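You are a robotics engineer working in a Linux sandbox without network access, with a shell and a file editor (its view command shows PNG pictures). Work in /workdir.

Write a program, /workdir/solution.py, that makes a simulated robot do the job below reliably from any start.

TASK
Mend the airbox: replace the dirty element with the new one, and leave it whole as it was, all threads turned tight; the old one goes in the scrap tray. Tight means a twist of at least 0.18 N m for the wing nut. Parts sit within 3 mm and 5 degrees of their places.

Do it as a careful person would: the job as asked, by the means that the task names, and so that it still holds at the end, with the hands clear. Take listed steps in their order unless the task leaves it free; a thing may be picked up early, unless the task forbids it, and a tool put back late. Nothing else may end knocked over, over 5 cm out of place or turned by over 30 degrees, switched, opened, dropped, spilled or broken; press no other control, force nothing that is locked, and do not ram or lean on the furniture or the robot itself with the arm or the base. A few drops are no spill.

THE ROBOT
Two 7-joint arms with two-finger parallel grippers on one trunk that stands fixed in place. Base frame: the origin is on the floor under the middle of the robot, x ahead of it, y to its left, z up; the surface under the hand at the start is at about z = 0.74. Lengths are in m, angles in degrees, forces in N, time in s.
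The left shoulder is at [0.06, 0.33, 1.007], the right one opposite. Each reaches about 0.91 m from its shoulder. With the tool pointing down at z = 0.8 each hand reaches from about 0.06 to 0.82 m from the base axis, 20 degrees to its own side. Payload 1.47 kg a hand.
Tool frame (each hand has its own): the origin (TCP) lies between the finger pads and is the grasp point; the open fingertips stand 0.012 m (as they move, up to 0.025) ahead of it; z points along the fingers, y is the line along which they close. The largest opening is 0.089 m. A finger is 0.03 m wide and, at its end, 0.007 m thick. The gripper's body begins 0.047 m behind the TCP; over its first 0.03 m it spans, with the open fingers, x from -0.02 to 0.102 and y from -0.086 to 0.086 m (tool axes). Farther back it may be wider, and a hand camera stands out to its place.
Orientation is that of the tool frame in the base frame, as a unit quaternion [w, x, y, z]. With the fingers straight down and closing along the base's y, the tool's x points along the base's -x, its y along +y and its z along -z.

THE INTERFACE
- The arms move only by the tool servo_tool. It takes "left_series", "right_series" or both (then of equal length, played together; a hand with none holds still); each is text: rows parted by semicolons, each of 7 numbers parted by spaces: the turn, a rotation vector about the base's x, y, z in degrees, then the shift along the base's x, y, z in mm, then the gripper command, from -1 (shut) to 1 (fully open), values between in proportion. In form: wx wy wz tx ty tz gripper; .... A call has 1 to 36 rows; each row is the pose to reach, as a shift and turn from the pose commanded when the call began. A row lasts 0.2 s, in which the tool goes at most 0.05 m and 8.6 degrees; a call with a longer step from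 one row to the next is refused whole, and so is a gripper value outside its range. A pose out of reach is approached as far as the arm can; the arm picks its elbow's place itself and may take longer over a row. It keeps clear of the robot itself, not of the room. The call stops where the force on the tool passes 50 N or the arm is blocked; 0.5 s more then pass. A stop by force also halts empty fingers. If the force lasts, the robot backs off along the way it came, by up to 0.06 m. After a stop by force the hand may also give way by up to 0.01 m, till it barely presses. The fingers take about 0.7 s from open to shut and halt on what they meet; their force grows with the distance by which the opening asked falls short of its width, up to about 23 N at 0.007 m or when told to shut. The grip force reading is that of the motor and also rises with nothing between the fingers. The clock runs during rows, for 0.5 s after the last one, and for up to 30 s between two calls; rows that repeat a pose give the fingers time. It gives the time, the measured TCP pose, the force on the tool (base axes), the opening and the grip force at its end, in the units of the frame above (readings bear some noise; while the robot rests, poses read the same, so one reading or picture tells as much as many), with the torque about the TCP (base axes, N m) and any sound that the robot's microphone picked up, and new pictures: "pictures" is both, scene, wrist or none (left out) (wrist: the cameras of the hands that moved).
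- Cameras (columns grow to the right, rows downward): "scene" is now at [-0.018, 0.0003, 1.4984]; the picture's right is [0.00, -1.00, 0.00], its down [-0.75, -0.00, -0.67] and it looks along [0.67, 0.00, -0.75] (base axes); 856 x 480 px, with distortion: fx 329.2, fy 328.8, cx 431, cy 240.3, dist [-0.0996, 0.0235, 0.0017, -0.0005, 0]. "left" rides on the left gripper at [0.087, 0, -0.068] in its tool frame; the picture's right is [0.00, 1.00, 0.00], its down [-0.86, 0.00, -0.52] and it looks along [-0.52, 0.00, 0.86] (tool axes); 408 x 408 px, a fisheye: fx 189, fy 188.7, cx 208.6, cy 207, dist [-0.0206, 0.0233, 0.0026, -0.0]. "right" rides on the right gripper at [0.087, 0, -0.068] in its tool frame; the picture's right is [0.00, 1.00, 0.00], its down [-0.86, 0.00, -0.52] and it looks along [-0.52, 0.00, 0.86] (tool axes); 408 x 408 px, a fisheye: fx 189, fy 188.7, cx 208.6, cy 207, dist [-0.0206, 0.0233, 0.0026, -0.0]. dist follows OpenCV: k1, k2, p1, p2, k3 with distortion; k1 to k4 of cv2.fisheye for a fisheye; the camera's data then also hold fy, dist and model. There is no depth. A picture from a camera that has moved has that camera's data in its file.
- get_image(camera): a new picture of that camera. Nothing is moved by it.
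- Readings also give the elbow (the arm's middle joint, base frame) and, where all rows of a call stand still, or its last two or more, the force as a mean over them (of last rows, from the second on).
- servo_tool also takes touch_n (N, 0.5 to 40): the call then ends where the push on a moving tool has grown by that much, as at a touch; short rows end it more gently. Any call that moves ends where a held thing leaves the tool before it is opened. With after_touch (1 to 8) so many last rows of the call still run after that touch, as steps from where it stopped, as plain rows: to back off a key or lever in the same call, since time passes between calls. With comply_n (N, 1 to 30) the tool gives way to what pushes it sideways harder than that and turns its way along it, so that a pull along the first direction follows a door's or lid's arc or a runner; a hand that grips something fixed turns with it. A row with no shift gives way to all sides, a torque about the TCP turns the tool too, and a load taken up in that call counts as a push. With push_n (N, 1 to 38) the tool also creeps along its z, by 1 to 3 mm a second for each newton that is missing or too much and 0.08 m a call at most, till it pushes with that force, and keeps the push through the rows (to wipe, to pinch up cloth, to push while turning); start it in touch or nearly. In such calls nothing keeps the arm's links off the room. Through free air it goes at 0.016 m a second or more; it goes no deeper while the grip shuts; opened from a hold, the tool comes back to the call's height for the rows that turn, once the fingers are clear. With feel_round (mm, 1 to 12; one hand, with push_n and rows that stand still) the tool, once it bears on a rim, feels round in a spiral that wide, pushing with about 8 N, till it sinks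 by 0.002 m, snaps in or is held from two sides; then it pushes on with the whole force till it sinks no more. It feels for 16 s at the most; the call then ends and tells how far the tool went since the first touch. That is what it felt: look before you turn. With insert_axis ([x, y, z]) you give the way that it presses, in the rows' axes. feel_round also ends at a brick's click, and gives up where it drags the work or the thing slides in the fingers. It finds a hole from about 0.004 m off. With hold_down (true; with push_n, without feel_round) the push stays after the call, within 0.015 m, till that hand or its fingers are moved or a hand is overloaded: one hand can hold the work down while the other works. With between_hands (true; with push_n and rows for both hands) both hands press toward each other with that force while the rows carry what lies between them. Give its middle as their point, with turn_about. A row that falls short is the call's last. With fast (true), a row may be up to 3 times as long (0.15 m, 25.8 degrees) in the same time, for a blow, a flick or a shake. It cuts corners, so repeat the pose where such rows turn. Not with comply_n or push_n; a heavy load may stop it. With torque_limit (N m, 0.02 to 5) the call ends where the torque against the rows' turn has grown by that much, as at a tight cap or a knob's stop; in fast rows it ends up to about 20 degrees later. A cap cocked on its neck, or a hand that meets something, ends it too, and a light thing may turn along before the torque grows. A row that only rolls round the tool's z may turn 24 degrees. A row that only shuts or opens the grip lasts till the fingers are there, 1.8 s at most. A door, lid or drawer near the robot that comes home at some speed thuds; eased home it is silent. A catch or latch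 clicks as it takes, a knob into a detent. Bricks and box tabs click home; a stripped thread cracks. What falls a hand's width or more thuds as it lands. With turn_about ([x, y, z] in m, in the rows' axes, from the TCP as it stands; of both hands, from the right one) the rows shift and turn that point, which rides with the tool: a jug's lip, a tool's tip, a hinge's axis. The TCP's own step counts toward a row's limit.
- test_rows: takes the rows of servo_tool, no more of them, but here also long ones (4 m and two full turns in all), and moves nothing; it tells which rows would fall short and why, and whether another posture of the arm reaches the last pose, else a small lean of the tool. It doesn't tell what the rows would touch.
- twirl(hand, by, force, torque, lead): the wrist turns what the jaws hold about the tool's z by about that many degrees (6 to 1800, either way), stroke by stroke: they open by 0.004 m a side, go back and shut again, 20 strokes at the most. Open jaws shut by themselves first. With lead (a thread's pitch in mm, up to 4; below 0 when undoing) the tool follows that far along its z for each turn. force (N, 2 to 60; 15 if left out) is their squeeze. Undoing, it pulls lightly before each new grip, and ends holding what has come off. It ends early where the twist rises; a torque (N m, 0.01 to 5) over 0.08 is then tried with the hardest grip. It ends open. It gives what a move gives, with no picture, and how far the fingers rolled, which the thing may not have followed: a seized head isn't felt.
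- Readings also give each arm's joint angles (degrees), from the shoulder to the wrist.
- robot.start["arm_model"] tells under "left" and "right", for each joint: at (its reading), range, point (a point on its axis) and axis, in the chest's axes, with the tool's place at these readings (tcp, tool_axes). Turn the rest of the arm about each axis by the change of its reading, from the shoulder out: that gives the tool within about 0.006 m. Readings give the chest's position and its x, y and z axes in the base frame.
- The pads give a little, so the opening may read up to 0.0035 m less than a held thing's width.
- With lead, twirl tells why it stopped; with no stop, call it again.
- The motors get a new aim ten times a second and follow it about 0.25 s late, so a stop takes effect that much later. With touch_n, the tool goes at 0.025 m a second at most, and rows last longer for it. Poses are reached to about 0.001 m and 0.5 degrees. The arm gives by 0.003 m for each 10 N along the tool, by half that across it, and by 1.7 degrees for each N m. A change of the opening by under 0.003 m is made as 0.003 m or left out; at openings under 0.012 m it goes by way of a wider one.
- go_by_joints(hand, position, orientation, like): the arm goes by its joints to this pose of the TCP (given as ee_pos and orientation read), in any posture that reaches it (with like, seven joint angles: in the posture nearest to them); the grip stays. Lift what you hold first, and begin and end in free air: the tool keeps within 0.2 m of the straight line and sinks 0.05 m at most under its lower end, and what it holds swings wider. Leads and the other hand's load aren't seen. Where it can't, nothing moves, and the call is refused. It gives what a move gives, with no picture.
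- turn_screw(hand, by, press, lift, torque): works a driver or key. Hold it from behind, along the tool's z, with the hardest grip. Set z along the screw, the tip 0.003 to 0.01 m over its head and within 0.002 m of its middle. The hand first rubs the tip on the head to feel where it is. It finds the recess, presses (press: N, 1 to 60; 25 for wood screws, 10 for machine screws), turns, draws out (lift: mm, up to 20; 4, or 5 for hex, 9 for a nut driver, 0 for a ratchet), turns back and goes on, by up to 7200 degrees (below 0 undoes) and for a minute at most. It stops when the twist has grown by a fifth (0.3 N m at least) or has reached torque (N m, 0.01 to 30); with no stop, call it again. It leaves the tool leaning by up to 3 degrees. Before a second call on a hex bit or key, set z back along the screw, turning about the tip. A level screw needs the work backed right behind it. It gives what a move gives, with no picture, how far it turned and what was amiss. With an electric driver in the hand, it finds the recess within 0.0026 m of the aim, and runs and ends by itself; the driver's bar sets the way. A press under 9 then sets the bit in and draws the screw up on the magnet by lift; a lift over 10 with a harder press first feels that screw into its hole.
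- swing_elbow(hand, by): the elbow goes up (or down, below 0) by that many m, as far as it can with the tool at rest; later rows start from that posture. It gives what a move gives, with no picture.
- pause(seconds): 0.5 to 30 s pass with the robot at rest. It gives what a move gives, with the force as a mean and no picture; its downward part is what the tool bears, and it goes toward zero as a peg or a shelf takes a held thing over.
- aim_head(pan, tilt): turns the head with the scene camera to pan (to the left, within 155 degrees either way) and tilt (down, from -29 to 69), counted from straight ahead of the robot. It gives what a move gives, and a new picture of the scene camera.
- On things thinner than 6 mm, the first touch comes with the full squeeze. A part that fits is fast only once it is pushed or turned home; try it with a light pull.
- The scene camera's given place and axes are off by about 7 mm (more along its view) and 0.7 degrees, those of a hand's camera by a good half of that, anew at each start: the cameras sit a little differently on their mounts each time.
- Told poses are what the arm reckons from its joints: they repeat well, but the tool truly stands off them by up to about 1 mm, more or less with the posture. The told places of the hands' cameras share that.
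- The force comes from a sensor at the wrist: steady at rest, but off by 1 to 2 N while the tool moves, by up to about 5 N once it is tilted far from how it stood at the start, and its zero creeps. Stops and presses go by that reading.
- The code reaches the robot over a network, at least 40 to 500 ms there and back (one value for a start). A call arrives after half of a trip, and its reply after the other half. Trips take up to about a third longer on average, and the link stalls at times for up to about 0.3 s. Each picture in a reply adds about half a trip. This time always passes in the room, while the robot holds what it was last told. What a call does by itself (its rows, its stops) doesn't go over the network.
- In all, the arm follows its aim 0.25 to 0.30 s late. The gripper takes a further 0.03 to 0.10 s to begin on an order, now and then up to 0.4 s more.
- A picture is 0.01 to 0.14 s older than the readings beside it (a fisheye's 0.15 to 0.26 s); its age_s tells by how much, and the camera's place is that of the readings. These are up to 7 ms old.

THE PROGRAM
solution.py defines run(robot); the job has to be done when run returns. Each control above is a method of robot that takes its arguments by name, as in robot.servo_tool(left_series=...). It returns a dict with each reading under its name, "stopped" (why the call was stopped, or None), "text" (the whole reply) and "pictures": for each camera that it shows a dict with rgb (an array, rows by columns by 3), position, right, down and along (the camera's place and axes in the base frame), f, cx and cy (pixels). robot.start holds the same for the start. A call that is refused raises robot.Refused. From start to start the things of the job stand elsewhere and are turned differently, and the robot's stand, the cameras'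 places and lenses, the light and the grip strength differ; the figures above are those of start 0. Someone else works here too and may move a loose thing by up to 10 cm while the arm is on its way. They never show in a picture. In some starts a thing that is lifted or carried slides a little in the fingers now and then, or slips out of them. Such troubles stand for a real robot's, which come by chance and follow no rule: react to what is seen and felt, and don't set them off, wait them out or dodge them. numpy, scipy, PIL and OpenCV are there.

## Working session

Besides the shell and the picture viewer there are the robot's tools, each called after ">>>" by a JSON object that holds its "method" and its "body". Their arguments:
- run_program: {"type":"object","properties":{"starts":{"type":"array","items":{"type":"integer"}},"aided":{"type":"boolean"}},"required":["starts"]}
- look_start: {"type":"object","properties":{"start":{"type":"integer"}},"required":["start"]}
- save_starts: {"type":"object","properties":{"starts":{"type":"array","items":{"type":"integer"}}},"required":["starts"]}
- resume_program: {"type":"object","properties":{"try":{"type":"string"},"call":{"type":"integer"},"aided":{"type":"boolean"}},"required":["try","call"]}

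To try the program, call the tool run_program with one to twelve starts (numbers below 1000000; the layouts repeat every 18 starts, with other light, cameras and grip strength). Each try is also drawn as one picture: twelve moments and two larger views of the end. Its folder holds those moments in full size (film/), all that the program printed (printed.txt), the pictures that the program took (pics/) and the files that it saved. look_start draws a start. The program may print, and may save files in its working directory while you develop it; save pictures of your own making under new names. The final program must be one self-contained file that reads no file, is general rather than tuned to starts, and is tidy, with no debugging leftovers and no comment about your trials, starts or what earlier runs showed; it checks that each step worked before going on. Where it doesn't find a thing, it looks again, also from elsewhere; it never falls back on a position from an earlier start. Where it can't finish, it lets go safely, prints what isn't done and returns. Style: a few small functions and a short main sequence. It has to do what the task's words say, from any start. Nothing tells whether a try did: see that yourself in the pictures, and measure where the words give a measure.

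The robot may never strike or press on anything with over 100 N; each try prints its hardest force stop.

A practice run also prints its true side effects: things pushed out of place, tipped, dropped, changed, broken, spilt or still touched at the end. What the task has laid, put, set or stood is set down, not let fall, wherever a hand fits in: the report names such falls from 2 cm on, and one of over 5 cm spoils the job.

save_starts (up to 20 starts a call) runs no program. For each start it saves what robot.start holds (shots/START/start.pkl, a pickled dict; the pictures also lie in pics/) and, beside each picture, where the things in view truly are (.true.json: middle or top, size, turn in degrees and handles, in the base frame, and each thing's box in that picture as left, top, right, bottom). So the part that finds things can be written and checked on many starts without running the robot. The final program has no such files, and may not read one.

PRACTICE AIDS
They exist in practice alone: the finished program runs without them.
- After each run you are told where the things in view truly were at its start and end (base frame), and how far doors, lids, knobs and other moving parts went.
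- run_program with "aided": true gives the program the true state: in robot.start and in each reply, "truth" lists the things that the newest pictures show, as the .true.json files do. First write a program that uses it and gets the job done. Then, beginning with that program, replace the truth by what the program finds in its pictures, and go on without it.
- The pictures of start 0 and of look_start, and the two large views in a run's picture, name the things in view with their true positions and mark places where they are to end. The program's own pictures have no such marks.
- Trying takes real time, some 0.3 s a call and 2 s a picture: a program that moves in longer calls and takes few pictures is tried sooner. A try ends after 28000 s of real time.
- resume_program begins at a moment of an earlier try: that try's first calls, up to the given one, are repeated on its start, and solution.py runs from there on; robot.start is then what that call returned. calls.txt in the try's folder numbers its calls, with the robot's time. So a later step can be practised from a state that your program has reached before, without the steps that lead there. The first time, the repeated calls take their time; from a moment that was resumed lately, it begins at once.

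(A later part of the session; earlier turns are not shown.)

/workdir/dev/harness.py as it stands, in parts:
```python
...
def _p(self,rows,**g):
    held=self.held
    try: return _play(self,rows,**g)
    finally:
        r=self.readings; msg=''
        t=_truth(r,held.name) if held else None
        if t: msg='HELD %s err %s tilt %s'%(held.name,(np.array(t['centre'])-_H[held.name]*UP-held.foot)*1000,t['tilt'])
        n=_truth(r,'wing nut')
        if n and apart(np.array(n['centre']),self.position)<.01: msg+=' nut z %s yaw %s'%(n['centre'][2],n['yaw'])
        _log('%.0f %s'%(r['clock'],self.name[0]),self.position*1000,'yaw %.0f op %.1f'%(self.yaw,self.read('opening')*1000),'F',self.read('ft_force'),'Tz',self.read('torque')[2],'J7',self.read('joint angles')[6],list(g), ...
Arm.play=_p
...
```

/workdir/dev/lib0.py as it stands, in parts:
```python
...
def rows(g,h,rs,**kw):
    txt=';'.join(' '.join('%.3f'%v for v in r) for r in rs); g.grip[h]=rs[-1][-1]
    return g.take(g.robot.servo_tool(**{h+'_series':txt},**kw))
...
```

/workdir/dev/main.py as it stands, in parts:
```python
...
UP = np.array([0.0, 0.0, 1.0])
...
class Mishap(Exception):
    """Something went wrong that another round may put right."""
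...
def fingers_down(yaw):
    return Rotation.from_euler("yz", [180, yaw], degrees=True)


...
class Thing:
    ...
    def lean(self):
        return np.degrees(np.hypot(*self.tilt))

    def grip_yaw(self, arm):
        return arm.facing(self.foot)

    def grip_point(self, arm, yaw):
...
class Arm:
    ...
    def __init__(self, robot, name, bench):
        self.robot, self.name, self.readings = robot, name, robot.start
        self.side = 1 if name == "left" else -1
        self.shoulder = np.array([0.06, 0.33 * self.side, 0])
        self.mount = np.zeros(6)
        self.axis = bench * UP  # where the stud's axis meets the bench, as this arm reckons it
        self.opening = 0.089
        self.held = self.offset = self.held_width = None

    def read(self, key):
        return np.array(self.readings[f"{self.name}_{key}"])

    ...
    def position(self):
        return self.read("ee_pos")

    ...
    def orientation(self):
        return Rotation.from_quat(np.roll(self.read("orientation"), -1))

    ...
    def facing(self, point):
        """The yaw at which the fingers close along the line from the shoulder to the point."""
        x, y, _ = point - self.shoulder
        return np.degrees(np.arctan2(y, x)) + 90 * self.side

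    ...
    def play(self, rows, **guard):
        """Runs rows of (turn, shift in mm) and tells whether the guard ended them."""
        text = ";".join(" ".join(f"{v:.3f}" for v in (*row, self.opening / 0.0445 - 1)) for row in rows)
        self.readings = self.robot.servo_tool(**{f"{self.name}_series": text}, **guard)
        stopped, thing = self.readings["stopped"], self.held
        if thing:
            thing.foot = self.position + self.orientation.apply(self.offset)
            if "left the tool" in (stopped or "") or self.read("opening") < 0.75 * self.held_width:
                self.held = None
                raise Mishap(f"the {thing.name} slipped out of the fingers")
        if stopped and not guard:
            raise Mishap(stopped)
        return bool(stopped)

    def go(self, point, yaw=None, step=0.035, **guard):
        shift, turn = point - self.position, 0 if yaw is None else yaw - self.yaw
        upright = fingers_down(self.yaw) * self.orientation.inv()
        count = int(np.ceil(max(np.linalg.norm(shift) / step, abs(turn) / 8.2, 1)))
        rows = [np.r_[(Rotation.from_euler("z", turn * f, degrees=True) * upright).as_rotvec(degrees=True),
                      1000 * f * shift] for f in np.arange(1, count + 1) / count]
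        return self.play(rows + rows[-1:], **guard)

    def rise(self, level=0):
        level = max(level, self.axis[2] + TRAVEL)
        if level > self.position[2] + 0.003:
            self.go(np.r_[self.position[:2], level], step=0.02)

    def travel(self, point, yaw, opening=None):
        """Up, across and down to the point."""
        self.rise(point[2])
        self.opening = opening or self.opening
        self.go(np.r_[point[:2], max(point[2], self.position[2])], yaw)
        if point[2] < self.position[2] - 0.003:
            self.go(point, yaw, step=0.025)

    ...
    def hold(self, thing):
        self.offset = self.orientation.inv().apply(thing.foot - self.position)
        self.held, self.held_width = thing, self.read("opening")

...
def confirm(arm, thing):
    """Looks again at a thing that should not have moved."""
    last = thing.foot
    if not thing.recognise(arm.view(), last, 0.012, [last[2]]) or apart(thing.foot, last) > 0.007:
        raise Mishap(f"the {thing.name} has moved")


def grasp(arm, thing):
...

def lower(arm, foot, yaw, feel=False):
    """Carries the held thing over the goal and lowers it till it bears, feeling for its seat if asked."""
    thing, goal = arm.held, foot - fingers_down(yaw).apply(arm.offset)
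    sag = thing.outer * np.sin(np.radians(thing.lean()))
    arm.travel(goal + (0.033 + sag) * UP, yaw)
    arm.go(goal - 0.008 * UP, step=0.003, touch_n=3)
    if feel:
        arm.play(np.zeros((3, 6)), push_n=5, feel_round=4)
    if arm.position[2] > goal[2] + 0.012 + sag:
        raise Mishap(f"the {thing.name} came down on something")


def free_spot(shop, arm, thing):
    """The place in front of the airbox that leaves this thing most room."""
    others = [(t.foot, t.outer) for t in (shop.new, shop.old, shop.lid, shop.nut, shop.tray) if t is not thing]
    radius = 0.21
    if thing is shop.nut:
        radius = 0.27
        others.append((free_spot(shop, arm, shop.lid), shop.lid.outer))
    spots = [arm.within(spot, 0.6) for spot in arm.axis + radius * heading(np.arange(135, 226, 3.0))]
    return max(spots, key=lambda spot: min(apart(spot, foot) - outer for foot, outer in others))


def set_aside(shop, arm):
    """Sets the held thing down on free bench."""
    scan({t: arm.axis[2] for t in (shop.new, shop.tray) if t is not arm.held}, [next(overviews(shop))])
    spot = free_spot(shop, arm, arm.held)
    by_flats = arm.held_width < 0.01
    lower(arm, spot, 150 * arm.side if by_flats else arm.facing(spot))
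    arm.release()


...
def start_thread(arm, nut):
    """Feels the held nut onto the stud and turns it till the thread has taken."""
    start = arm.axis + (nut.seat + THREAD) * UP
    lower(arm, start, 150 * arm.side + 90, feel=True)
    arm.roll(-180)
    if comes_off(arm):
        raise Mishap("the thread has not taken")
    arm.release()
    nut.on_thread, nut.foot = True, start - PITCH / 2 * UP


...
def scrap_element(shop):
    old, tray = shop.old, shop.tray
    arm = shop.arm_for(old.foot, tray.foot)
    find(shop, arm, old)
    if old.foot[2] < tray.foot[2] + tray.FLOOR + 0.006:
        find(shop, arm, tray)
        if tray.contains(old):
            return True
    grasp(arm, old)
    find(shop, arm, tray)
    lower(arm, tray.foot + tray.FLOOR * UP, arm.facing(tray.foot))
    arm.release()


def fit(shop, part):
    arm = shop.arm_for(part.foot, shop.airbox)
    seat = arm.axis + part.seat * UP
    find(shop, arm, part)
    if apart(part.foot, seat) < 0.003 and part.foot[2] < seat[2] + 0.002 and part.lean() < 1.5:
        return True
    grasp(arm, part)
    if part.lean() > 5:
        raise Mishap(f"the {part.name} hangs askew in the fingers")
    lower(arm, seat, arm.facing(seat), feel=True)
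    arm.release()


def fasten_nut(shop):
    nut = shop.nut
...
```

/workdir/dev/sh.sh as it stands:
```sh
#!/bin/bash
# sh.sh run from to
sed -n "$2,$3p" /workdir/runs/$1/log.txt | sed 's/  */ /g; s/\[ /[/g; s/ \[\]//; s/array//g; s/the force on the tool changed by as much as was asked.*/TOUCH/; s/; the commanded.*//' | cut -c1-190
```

```bash
cd /workdir; dev/sh.sh 012_start4 166 232; echo ------; dev/sh.sh 012_start1 159 232
```

```text
STEP fit [([575.8, 50.2, 739.9]), ([575.3, 49.6, 739.9])] [374.7 232.4 739.9]
408 r [594.6 -210.6 1030. ] yaw -77 op 21.8 F [0.2 0. 0. ] Tz 0.0 J7 -70.9 
411 r [329. -470.3 1030.2] yaw -60 op 89.0 F [-0.1 0.2 0. ] Tz 0.0 J7 -103.6 
414 l [461.5 418.9 1030.1] yaw 103 op 41.9 F [0.3 0.7 -0.5] Tz 0.02 J7 -44.9 
416 l [461.8 419. 930.1] yaw 103 op 41.9 F [0.1 0.8 -0.9] Tz 0.01 J7 -42.5 
 SEE new element True reach 0.16 [512. 424.1 740.2] lean 0.2 ang 0 ('err', ([0. , 1.1, 0.2]), -97.0, 0)
418 l [454.1 411.8 929.7] yaw 101 op 41.9 F [0. 0.7 -0.3] Tz 0.02 J7 -42.4 
419 l [453. 411.9 836.3] yaw 101 op 41.9 F [0. 0.2 -0.5] Tz 0.02 J7 -40.2 
 SEE new element True reach 0.012 [512.4 423.9 740.1] lean 0.2 ang 0 ('err', ([0.4, 0.9, 0.1]), -97.0, 0)
423 l [454.6 411.5 791.8] yaw 102 op 41.9 F [-0.3 0.4 -0.9] Tz 0.02 J7 -38.7 ['touch_n'] 
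 SEE new element True reach 0.012 [512.2 424.3 739.9] lean 0.3 ang 0 ('err', ([0.2, 1.3, -0.1]), -97.0, 0)
425 l [454.5 411.6 791.8] yaw 102 op 21.8 F [-0.4 0.5 -1. ] Tz 0.03 J7 -38.7 
 SEE new element True reach 0.012 [512. 423.1 739.9] lean 0.2 ang 0 ('err', ([-0. , 1.1, -0.1]), -97.0, 0)
428 l [454.3 411.8 929.7] yaw 102 op 21.8 F [0. 0.3 -1.6] Tz 0.0 J7 -41.9 HELD new element err [0.2 -1.2 0.3] tilt 0 
431 l [524.8 79.1 929.8] yaw 62 op 21.8 F [0. 0.5 -1.9] Tz 0.02 J7 -51.3 HELD new element err [-1.2 -0.3 -0.2] tilt 0 
433 l [524.4 79.3 868.2] yaw 61 op 21.8 F [-0.2 0.8 -1.3] Tz 0.01 J7 -50.2 HELD new element err [-1.4 -1.3 -2.3] tilt 0 
436 l [524.7 78.5 838.6] yaw 61 op 21.8 F [0. 0.3 -0.4] Tz 0.0 J7 -49.4 ['touch_n'] HELD new element err [-0.8 -1.4 -2.9] tilt 0 13 (left hand): TOUCH
454 l [525.6 82.5 838.5] yaw 59 op 21.8 F [2.3 -1.6 1.3] Tz -0.01 J7 -52.0 ['push_n', 'feel_round'] HELD new element err [-1.5 -1. -2.4] tilt 0 
456 l [525.5 82.5 838.4] yaw 59 op 42.9 F [0. 0.5 -0.7] Tz 0.02 J7 -52.0 
458 l [524.8 82.8 928.5] yaw 59 op 42.9 F [0.3 0.3 -0.7] Tz 0.01 J7 -55.0 
459 l [523. 80.1 930.5] yaw 62 op 42.9 F [0.1 0.6 -1.1] Tz 0.01 J7 -52.4 
 SEE new element True reach 0.16 [575.2 52. 784.3] lean 0.2 ang 0 ('err', ([1.2, 1. , 0.3]), -139.0, 0)
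STEP fit [([575.8, 50.2, 739.9]), ([575.3, 49.6, 739.9])] [374.7 232.4 739.9]
462 l [380. -23.9 929.5] yaw 42 op 60.2 F [0.2 0.3 -0.2] Tz 0.01 J7 -49.7 
 SEE lid True reach 0.16 [380.3 -24.5 740.1] lean 0.3 ang 0 ('err', ([1.3, 0.5, 0.1]), -109.0, 0)
464 l [380.5 -24.6 929.4] yaw 42 op 60.2 F [-0.1 0.6 -0.6] Tz 0.02 J7 -50.3 
466 l [379.4 -24.2 820.7] yaw 42 op 60.2 F [0. 0.3 -0.7] Tz 0.02 J7 -45.9 
 SEE lid True reach 0.012 [379.9 -24.4 740.6] lean 0.1 ang 0 ('err', ([0.9, 0.6, 0.6]), -109.0, 0)
469 l [380.1 -24.3 775.6] yaw 42 op 60.2 F [-0.3 0.6 -0.2] Tz 0.02 J7 -44.2 ['touch_n'] 
 SEE lid True reach 0.012 [380.1 -24.7 741. ] lean 0.4 ang 0 ('err', ([1.1, 0.3, 1. ]), -109.0, 0)
471 l [380.2 -24.2 775.7] yaw 42 op 39.0 F [-0.4 0.7 -0.4] Tz 0.01 J7 -44.2 
 SEE lid True reach 0.012 [379.7 -24.1 740.9] lean 0.4 ang 0 ('err', ([0.7, -0.1, 0.9]), -109.0, 0)
474 l [380.6 -24.7 929.8] yaw 42 op 39.0 F [-0.2 1.1 -2.8] Tz 0.01 J7 -49.7 HELD lid err [-0. 0.3 -1. ] tilt 1 
476 l [576.2 50.7 929.2] yaw 61 op 39.0 F [0.2 0.5 -2.9] Tz 0.01 J7 -57.5 HELD lid err [-0.5 -0.6 -1.4] tilt 0 
478 l [575.8 49.9 895.2] yaw 61 op 39.0 F [-0.1 0.6 -3. ] Tz 0.02 J7 -56.4 HELD lid err [-0.1 -0.1 -1.4] tilt 0 
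481 l [576.6 49.9 869.7] yaw 61 op 39.0 F [-0.2 0.5 -3.1] Tz 0.01 J7 -55.1 ['touch_n'] HELD lid err [-0.2 -0.8 -0.9] tilt 0 11 (left hand): TOUCH
488 l [575.9 51. 860.1] yaw 61 op 39.0 F [2.5 -0.7 -2.5] Tz 0.04 J7 -55.9 ['push_n', 'feel_round'] HELD lid err [-1.3 -1. 1.7] tilt 0 3 (left hand): it sank and bears again, or is held from 
489 l [575.9 51. 860.1] yaw 61 op 59.5 F [0. 0.5 -0.6] Tz 0.01 J7 -55.9 
491 l [575.6 50.9 930.3] yaw 61 op 59.5 F [0.2 0.4 -0.6] Tz 0.01 J7 -58.1 
492 l [575.6 50.9 930.1] yaw 61 op 59.5 F [0. 0.6 -0.5] Tz 0.0 J7 -57.4 
 SEE lid True reach 0.16 [575.2 50.9 827.9] lean 0.3 ang 0 ('err', ([1.2, 0.9, 0.9]), -90.0, 0)
STEP fasten_nut [([575.8, 50.2, 739.9]), ([575.3, 49.6, 739.9])] [374.7 232.4 739.9]
496 l [374.3 233. 929.7] yaw 73 op 59.5 F [-0.1 0.5 -0.4] Tz 0.02 J7 -43.0 nut z 0.75 yaw -30.0 
 SEE wing nut False reach 0.003 [374.7 232.4 739.9] lean 0.0 ang 150 ('err', ([0.7, 1.4, 0.4]), -30.0, 0)
 SEE wing nut False reach 0.07 [374.7 232.4 739.9] lean 0.0 ang 150 ('err', ([0.7, 1.4, 0.4]), -30.0, 0)
 SEE wing nut True reach 0.16 [374.9 232.3 739.9] lean 0.0 ang 150 ('err', ([0.9, 1.3, 0.4]), -30.0, 0)
498 l [374.9 232. 929.7] yaw 60 op 59.5 F [-0.4 0.8 -0.7] Tz 0.01 J7 -54.1 nut z 0.75 yaw -30.0 
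500 l [374.4 232.4 812.9] yaw 60 op 59.5 F [0.2 0. 0. ] Tz 0.02 J7 -51.1 nut z 0.75 yaw -30.0 
 SEE wing nut True reach 0.012 [374.8 232.4 739.9] lean 0.0 ang 152 ('err', ([0.8, 1.4, 0.4]), -30.0, 0)
503 l [375.1 232.3 768.1] yaw 62 op 59.5 F [-0.4 0.7 -0.6] Tz 0.01 J7 -48.1 ['touch_n'] nut z 0.75 yaw -30.0 
 SEE wing nut True reach 0.012 [375.1 232.4 739.9] lean 0.0 ang 158 ('err', ([1.1, 1.4, 0.4]), -30.0, 0)
506 l [375.1 232.4 768.2] yaw 62 op 38.1 F [-0.3 0.7 -0.2] Tz 0.0 J7 -47.6 nut z 0.751 yaw -30.0 
 SEE wing nut True reach 0.012 [374.3 232.8 739.9] lean 0.0 ang 156 ('err', ([0.3, 1.8, -0.6]), -30.0, 1)
509 l [375. 232.2 930.6] yaw 62 op 38.1 F [-0.2 0.9 -0.8] Tz 0.0 J7 -52.4 HELD wing nut err [-1.5 -1.9 -3.8] tilt 0 nut z 0.909 yaw -28.0 
515 l [576.1 50.8 930. ] yaw 240 op 38.1 F [0. 0.8 -0.8] Tz 0.01 J7 108.7 HELD wing nut err [-0.7 1.7 -4.2] tilt 0 nut z 0.908 yaw 150.0 
516 l [574.5 51.5 918.1] yaw 240 op 38.1 F [0.2 0.7 -1.1] Tz 0.02 J7 109.7 HELD wing nut err [-1.1 1.9 -4.3] tilt 0 nut z 0.896 yaw 150.0 
519 l [575.1 49.7 892.9] yaw 240 op 38.1 F [1.6 -1.3 -0.5] Tz 0.01 J7 110.9 ['touch_n'] HELD wing nut err [-0.8 1.8 -4.1] tilt 0 nut z 0.871 yaw 150.0 11 (left hand): TOUCH
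537 l [575.7 48.6 889.6] yaw 241 op 38.1 F [-1.9 1.5 4.7] Tz 0.02 J7 112.4 ['push_n', 'feel_round'] HELD wing nut err [-1.6 1.6 -4.8] tilt 0 nut z 0.867 yaw 151.0 
543 l [576.7 51.3 888.6] yaw 61 op 38.1 F [-2.5 7. 5.8] Tz 0.02 J7 -57.4 HELD wing nut err [-1.1 -1.7 -3.8] tilt 0 nut z 0.867 yaw -29.0 
544 l [576.7 51.3 888.6] yaw 61 op 38.1 F [1.8 3.8 -2.5] Tz 0.0 J7 -57.4 HELD wing nut err [-1.1 -1.7 -3.8] tilt 0 nut z 0.867 yaw -29.0 
546 l [575.8 48.8 890.6] yaw 61 op 58.9 F [0.1 0.2 -0.9] Tz 0.01 J7 -57.5 nut z 0.867 yaw -29.0 
547 l [575.3 48.4 930. ] yaw 60 op 58.9 F [0.1 0.6 -0.9] Tz 0.02 J7 -58.6 nut z 0.867 yaw -29.0 
550 l [576. 50. 929.9] yaw 110 op 58.9 F [0. 0.7 -0.3] Tz 0.02 J7 -11.5 nut z 0.867 yaw -29.0 
553 l [575.8 50.5 929.7] yaw 170 op 58.9 F [0. 1.1 -1. ] Tz 0.01 J7 44.8 nut z 0.867 yaw -29.0 
555 l [576. 50.6 894.9] yaw 152 op 58.9 F [0. 0.7 -0.6] Tz 0.01 J7 29.0 nut z 0.867 yaw -29.0 
556 l [575.9 50.3 894.9] yaw 152 op 3.8 F [0.4 0.9 -0.7] Tz 0.01 J7 29.0 nut z 0.867 yaw -28.0 
560 l [576.1 50.5 894.6] yaw 60 op 3.8 F [-0.8 0.9 -0.6] Tz 0.04 J7 -58.3 ['torque_limit'] nut z 0.867 yaw -120.0 
------
STEP fit [([624.8, -101.4, 740.2]), ([624.7, -99.8, 740.2])] [405.7 59.5 740.2]
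374 r [591.1 46.5 929.8] yaw -55 op 42.4 F [0.2 0.2 -0.4] Tz -0.01 J7 -105.2 
 SEE new element True reach 0.16 [626.6 79.8 741.3] lean 0.8 ang 0 ('err', ([-1.4, 0.8, 1.3]), -70.0, 0)
376 r [578.8 44.9 930.5] yaw -54 op 42.4 F [0.1 0.3 -0.3] Tz 0.0 J7 -105.8 
378 r [578.6 44.9 837.5] yaw -54 op 42.4 F [0.2 0.2 -0.3] Tz -0.01 J7 -108.1 
 SEE new element True reach 0.012 [626.6 79.9 740.8] lean 0.2 ang 0 ('err', ([-1.4, 0.9, 0.8]), -70.0, 0)
381 r [578.3 45.6 792.3] yaw -54 op 42.4 F [-0.5 0.1 0.1] Tz 0.0 J7 -109.9 ['touch_n'] 
 SEE new element True reach 0.012 [626.8 79.8 740.4] lean 0.3 ang 0 ('err', ([-1.2, 0.8, 0.4]), -70.0, 0)
383 r [578.3 45.5 792.4] yaw -54 op 21.6 F [-0.1 0.2 0.2] Tz 0.0 J7 -109.9 
 SEE new element True reach 0.012 [624.2 80.1 740.5] lean 0.2 ang 0 ('err', ([-1.8, 0.1, 0.5]), -68.0, 0)
386 r [577.6 44.8 930.5] yaw -54 op 21.6 F [0.1 0.3 -1.7] Tz -0.01 J7 -105.9 HELD new element err [2.5 -0.7 -0.8] tilt 0 
388 r [571.8 -122. 929.8] yaw -68 op 21.6 F [0.1 0.1 -1.2] Tz -0.01 J7 -107.7 HELD new element err [1.2 -1.7 -0. ] tilt 0 
390 r [572.2 -122.6 869.1] yaw -68 op 21.6 F [0. 0.1 -1.2] Tz 0.0 J7 -110.0 HELD new element err [1.6 -1.1 -0.5] tilt 0 
393 r [571.3 -122.1 840.4] yaw -68 op 21.6 F [-0.7 0.3 -0.8] Tz 0.03 J7 -111.9 ['touch_n'] HELD new element err [1.6 -1.7 -0.8] tilt 0 12 (right hand): TOUCH
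411 r [569.4 -122.4 836.4] yaw -68 op 21.1 F [0.3 1.4 5. ] Tz -0.01 J7 -110.2 ['push_n', 'feel_round'] HELD new element err [1.6 -1.1 -0.6] tilt 1 
412 r [569.7 -122.2 836.2] yaw -68 op 41.6 F [0.3 0.5 -0.3] Tz -0.01 J7 -109.9 
414 r [569. -124.4 927.1] yaw -68 op 41.6 F [0. 0.2 0.1] Tz 0.0 J7 -105.5 
416 r [569.9 -124.3 930.3] yaw -68 op 41.6 F [0.2 0.2 -0.3] Tz 0.0 J7 -105.3 
417 r [567.8 -122.5 930. ] yaw -68 op 41.6 F [0.1 0.1 0. ] Tz -0.01 J7 -105.3 
 SEE new element True reach 0.16 [623.8 -100.4 784.4] lean 0.3 ang 0 ('err', ([-1.2, 0.6, 0.4]), -83.0, 0)
STEP fit [([624.8, -101.4, 740.2]), ([624.7, -99.8, 740.2])] [405.7 59.5 740.2]
419 r [433.8 -184.6 930.3] yaw -69 op 59.6 F [-0.1 -0.1 -0.2] Tz 0.0 J7 -75.4 
 SEE lid True reach 0.16 [433.7 -184.6 740. ] lean 0.4 ang 0 ('err', ([-0.3, 0.4, -0. ]), -93.0, 0)
421 r [434. -184.6 930.3] yaw -69 op 59.6 F [0.2 0.3 0. ] Tz -0.01 J7 -74.9 
423 r [434.1 -184.4 820.5] yaw -69 op 59.6 F [0.3 0. 0.4] Tz -0.01 J7 -94.1 
 SEE lid True reach 0.012 [433.5 -184.8 740.2] lean 0.1 ang 0 ('err', ([-0.5, 0.2, 0.2]), -93.0, 0)
426 r [433. -185.6 774.8] yaw -69 op 59.6 F [0. 0.4 0.2] Tz 0.0 J7 -109.0 ['touch_n'] 
 SEE lid True reach 0.012 [433.5 -184.5 740.5] lean 0.1 ang 0 ('err', ([-0.5, 0.5, 0.5]), -93.0, 0)
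429 r [433. -185.6 775.1] yaw -69 op 39.6 F [0.2 -0.1 0.1] Tz -0.01 J7 -109.0 
 SEE lid True reach 0.012 [432.3 -185. 740.4] lean 0.1 ang 0 ('err', ([-0.7, 0. , 0.4]), -93.0, 0)
432 r [433.3 -185.8 930.9] yaw -69 op 39.6 F [0. 0.6 -2.4] Tz 0.0 J7 -73.6 HELD lid err [0.5 -0.2 -0.2] tilt 1 
434 r [625.2 -99.1 929.8] yaw -68 op 39.6 F [0.1 0.4 -1.8] Tz -0.01 J7 -108.1 HELD lid err [0.3 -0.5 -0.1] tilt 0 
436 r [624.9 -101.3 895.2] yaw -68 op 39.6 F [0.2 0.4 -2. ] Tz -0.01 J7 -109.8 HELD lid err [0.9 -0.6 -0.5] tilt 0 
439 r [625.5 -100.4 861.9] yaw -68 op 39.6 F [0. 0.3 -2.2] Tz -0.01 J7 -110.8 ['touch_n'] HELD lid err [1.1 -0.2 -0.2] tilt 0 13 (right hand): TOUCH
444 r [624.3 -100.5 861.4] yaw -67 op 39.6 F [2. 0.8 -2.1] Tz -0.01 J7 -111.2 ['push_n', 'feel_round'] HELD lid err [0.2 -0.3 0.3] tilt 0 3 (right hand): it sank and bears again, or is held 
446 r [624.4 -100.4 861.5] yaw -67 op 60.1 F [-0.1 0.5 0.2] Tz 0.0 J7 -111.2 
447 r [624.2 -100.8 930.3] yaw -67 op 60.1 F [0.1 0.6 0. ] Tz 0.0 J7 -108.3 
448 r [623.3 -99.6 930. ] yaw -68 op 60.3 F [0. 0.5 -0.2] Tz 0.0 J7 -108.0 
 SEE lid True reach 0.16 [623.7 -100.1 827.2] lean 0.4 ang 0 ('err', ([-0.3, -0.1, 0.2]), -92.0, 0)
STEP fasten_nut [([624.8, -101.4, 740.2]), ([624.7, -99.8, 740.2])] [405.7 59.5 740.2]
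452 r [405.7 59.4 930.4] yaw -42 op 60.3 F [0.1 0.4 -0.1] Tz -0.01 J7 -101.4 nut z 0.75 yaw -150.0 
 SEE wing nut False reach 0.003 [405.7 59.5 740.2] lean 0.0 ang 30 ('err', ([-1.3, 0.5, 0.7]), -150.0, 0)
 SEE wing nut False reach 0.07 [405.7 59.5 740.2] lean 0.0 ang 30 ('err', ([-1.3, 0.5, 0.7]), -150.0, 0)
 SEE wing nut True reach 0.16 [405.9 59.6 740.2] lean 0.0 ang 30 ('err', ([-1.1, 0.6, 0.7]), -150.0, 0)
454 r [407. 60. 930.6] yaw -60 op 60.1 F [0.1 0.1 0.2] Tz 0.0 J7 -84.5 nut z 0.75 yaw -150.0 
456 r [405.4 58.9 812.7] yaw -60 op 60.3 F [0.4 0.4 0.1] Tz 0.0 J7 -92.8 
 SEE wing nut False reach 0.012 [405.9 59.6 740.2] lean 0.0 ang 30 ('err', ([25.9, -47.4, 0.7]), -150.0, 0)
MISHAP the wing nut has moved
459 r [405.4 59.7 930.7] yaw -60 op 60.1 F [0. 0.3 -0.4] Tz -0.01 J7 -84.4 
460 r [405.5 59.5 930.8] yaw -41 op 60.1 F [0.3 0.4 0.2] Tz 0.0 J7 -101.3 
 SEE wing nut False reach 0.003 [405.9 59.6 740.2] lean 0.0 ang 30 ('err', ([25.9, -47.4, 0.7]), -150.0, 0)
 SEE wing nut False reach 0.07 [405.9 59.6 740.2] lean 0.0 ang 30 ('err', ([25.9, -47.4, 0.7]), -150.0, 0)
 SEE wing nut True reach 0.16 [379.5 107.4 740.2] lean 0.0 ang 32 ('err', ([-0.5, 0.4, 0.7]), -150.0, 0)
462 r [379.2 108.1 931. ] yaw -58 op 60.1 F [0.2 0.2 -0.2] Tz -0.01 J7 -82.0 nut z 0.75 yaw -150.0 
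464 r [379.7 106.6 812.1] yaw -58 op 60.1 F [-0.1 0.3 -0.2] Tz 0.0 J7 -89.4 nut z 0.75 yaw -150.0 
 SEE wing nut True reach 0.012 [379.5 107.6 740.2] lean 0.0 ang 30 ('err', ([-0.5, 0.6, 0.7]), -150.0, 0)
468 r [379.5 107.4 769.1] yaw -60 op 60.1 F [0. 0.5 0. ] Tz 0.0 J7 -89.5 ['touch_n'] nut z 0.75 yaw -150.0 
 SEE wing nut True reach 0.012 [379.2 107.7 740.2] lean 0.0 ang 30 ('err', ([-0.8, 0.7, 0.7]), -150.0, 0)
470 r [379.6 107.5 769.1] yaw -60 op 37.7 F [0. 0.5 0.1] Tz 0.0 J7 -89.5 nut z 0.751 yaw -150.0 
 SEE wing nut True reach 0.012 [379. 107.4 740.2] lean 0.0 ang 38 ('err', ([-1. , 0.4, -0.3]), -150.0, 1)
473 r [379.9 107.5 930.4] yaw -60 op 37.7 F [0.1 0.3 -0.2] Tz -0.01 J7 -80.1 HELD wing nut err [0.4 -0.4 0. ] tilt 1 nut z 0.912 yaw -150.0 
476 r [624.7 -99.8 929.9] yaw -60 op 37.7 F [-0.2 0.2 0. ] Tz -0.01 J7 -115.4 HELD wing nut err [0.7 -0.1 0.5] tilt 1 nut z 0.912 yaw -150.0 
477 r [625.7 -99.8 919.3] yaw -60 op 37.7 F [0.2 0.2 0. ] Tz -0.01 J7 -115.6 HELD wing nut err [0.7 -0.1 0.1] tilt 1 nut z 0.901 yaw -150.0 
480 r [624.9 -99.4 886.2] yaw -60 op 37.7 F [0.5 0.4 0.3] Tz -0.02 J7 -116.3 ['touch_n'] HELD wing nut err [0.6 -0.5 -0.8] tilt 0 nut z 0.867 yaw -150.0 13 (right hand): TOUCH
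498 r [623.9 -99.9 886. ] yaw -56 op 37.7 F [10.9 9.7 1.1] Tz 0.0 J7 -118.7 ['push_n', 'feel_round'] HELD wing nut err [1.4 0. 0.4] tilt 1 nut z 0.868 yaw -146.0 
504 r [623.7 -98.9 885. ] yaw -236 op 37.9 F [14. 12. 2.1] Tz 0.03 J7 48.8 HELD wing nut err [0.2 -1.6 0.4] tilt 0 nut z 0.867 yaw 36.0 
505 r [623.7 -99. 885. ] yaw -236 op 37.9 F [18.7 12.5 -6.3] Tz 0.04 J7 48.9 HELD wing nut err [0.2 -1.5 0.4] tilt 0 nut z 0.867 yaw 36.0 
507 r [623.8 -98.9 885. ] yaw -236 op 58.8 F [0.2 0.4 -0.1] Tz 0.0 J7 49.0 nut z 0.867 yaw 36.0 
509 r [620.3 -108. 931.5] yaw -236 op 58.8 F [0. 0.1 -0.1] Tz 0.0 J7 51.2 nut z 0.867 yaw 36.0 
513 r [624. -99.1 932. ] yaw -110 op 58.8 F [0.1 0.4 -0.1] Tz -0.01 J7 -66.6 nut z 0.867 yaw 36.0 
516 r [625. -99.6 931.3] yaw -170 op 58.8 F [-0.1 0.4 0.3] Tz -0.01 J7 -10.7 nut z 0.867 yaw 36.0 
518 r [625.4 -100.1 895.2] yaw -144 op 58.8 F [0.3 0.4 0.2] Tz 0.0 J7 -36.7 nut z 0.867 yaw 36.0 
520 r [625.1 -99.7 895.1] yaw -144 op 4.1 F [1.3 2.6 -0.1] Tz -0.01 J7 -36.7 nut z 0.867 yaw 36.0 
524 r [625. -100.1 894.8] yaw -240 op 4.1 F [-0.3 0.8 0.1] Tz -0.01 J7 53.9 ['torque_limit'] nut z 0.867 yaw -60.0 
```

```bash
cd /workdir; grep -n -i 'feel' runs/012_start4/calls.txt runs/012_start1/calls.txt runs/011_start*/calls.txt | cut -c1-420 | head -20
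```

```text
(no output)
```

```bash
cd /workdir; cp dev/main.py dev/main_012.py; python3 - <<'E'
import re
s=open('dev/main.py').read()
def rep(a,b,n=1):
    global s
    assert s.count(a)==n,(a,s.count(a))
    s=s.replace(a,b)
rep("""        self.opening = 0.089
        self.held =""","""        self.aim, self.opening = self.position, 0.089  # what it was last told
        self.held =""")
rep("""        stopped, thing = self.readings["stopped"], self.held
""","""        stopped, thing = self.readings["stopped"], self.held
        self.aim = self.position if stopped or "push_n" in guard else self.aim + np.array(rows[-1][3:]) / 1000
""")
rep("""        shift, turn = point - self.position, 0 if""","""        shift, turn = point - self.aim, 0 if""")
rep("""        return self.play(rows + rows[-1:], **guard)
""","""        stopped = self.play(rows + rows[-1:], **guard)
        if np.linalg.norm(self.position - self.aim) > 0.004:
            self.aim = self.position
        return stopped
""")
rep("""            self.go(np.r_[self.position[:2], level], step=0.02)""","""            self.go(np.r_[self.aim[:2], level], step=0.02)""")
a=s.index("def lower(");b=s.index("def free_spot")
s=s[:a]+'''def carry(arm, foot, yaw):
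    """Brings the held thing to just over a place."""
    arm.travel(foot - fingers_down(yaw).apply(arm.offset) + (0.033 + arm.held.sag()) * UP, yaw)


def lower(arm, foot, feel=False):
    """Lowers the held thing till it bears. If asked, it feels for a seat that it has not sunk into."""
    thing = arm.held
    arm.go(foot - arm.orientation.apply(arm.offset) - 0.008 * UP, step=0.003, touch_n=3)
    if feel and thing.foot[2] > foot[2] + 0.002:
        arm.play(np.zeros((3, 6)), push_n=5, feel_round=4)
        arm.go(arm.aim - 0.008 * UP, step=0.001, touch_n=3)
    if thing.foot[2] > foot[2] + 0.012 + thing.sag():
        raise Mishap(f"the {thing.name} came down on something")


'''+s[b:]
rep("""    def grip_yaw(self, arm):
        return arm.facing(self.foot)
""","""    def sag(self):
        return self.outer * np.sin(np.hypot(*self.tilt))

    def grip_yaw(self, arm):
        return arm.facing(self.foot)
""")
rep("""    lower(arm, spot, 150 * arm.side if by_flats else arm.facing(spot))
""","""    carry(arm, spot, 150 * arm.side if by_flats else arm.facing(spot))
    lower(arm, spot)
""")
rep("""    lower(arm, start, 150 * arm.side + 90, feel=True)
""","""    carry(arm, start, 150 * arm.side + 90)
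    lower(arm, start, feel=True)
""")
rep("""    lower(arm, tray.foot + tray.FLOOR * UP, arm.facing(tray.foot))
""","""    carry(arm, tray.foot + tray.FLOOR * UP, arm.facing(tray.foot))
    lower(arm, tray.foot + tray.FLOOR * UP)
""")
rep("""    grasp(arm, part)
    if part.lean() > 5:
        raise Mishap(f"the {part.name} hangs askew in the fingers")
    lower(arm, seat, arm.facing(seat), feel=True)
""","""    grasp(arm, part)
    carry(arm, seat, arm.facing(seat))
    confirm(arm, part)
    arm.hold(part)
    if part.lean() > 5:
        raise Mishap(f"the {part.name} hangs askew in the fingers")
    lower(arm, seat, feel=True)
""")
open('dev/main.py','w').write(s)
h=open('dev/harness.py').read()
h=h.replace("self.position*1000,'yaw %.0f op","self.position*1000,'d',(self.position-self.aim)*1000,'yaw %.0f op")
open('dev/harness.py','w').write(h)
E
cat dev/main.py dev/harness.py > solution.py; python3 -c "import solution"; rm -f log.txt
```

```text
(no output)
```

>>> {"method": "run_program", "body": {"starts": [9,10], "aided": true}}

```text
start 9: the program ran to its end; ended at 625 s after 275 calls; force stops 0; side effects: none; picture: runs/013_start9/film.png
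truly, at the start (base frame, m): new element middle [0.406, 0.268, 0.764], turned 87.0 degrees; airbox lid middle [0.575, 0.1, 0.839], turned -90.0 degrees; wing nut middle [0.575, 0.1, 0.861], turned -90.0 degrees; dirty element middle [0.575, 0.1, 0.808], turned -90.0 degrees; scrap tray top [0.595, -0.16, 0.744], turned -90.0 degrees
truly, at the end (base frame, m): new element middle [0.576, 0.1, 0.808], turned 72.0 degrees; airbox lid middle [0.576, 0.1, 0.839], turned -86.0 degrees; wing nut middle [0.575, 0.1, 0.861], turned 144.0 degrees; dirty element middle [0.595, -0.159, 0.768], turned -113.0 degrees; scrap tray top [0.595, -0.16, 0.744], turned -90.0 degrees
Trying again: the dirty element has moved
The airbox is mended.

start 10: the program ran to its end; ended at 604 s after 268 calls; force stops 0; side effects: none; picture: runs/013_start10/film.png
truly, at the start (base frame, m): new element middle [0.476, 0.224, 0.764], turned 97.0 degrees; airbox lid middle [0.575, 0.0, 0.839], turned -90.0 degrees; wing nut middle [0.575, 0.0, 0.861], turned -90.0 degrees; dirty element middle [0.575, 0.0, 0.808], turned -90.0 degrees; scrap tray top [0.595, -0.26, 0.744], turned -90.0 degrees
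truly, at the end (base frame, m): new element middle [0.576, -0.001, 0.808], turned 79.0 degrees; airbox lid middle [0.575, 0.0, 0.839], turned -93.0 degrees; wing nut middle [0.575, 0.0, 0.861], turned 156.0 degrees; dirty element middle [0.595, -0.261, 0.768], turned -117.0 degrees; scrap tray top [0.595, -0.26, 0.744], turned -90.0 degrees; scrap tray middle [0.595, -0.26, 0.755], turned -90.0 degrees
The airbox is mended.
```

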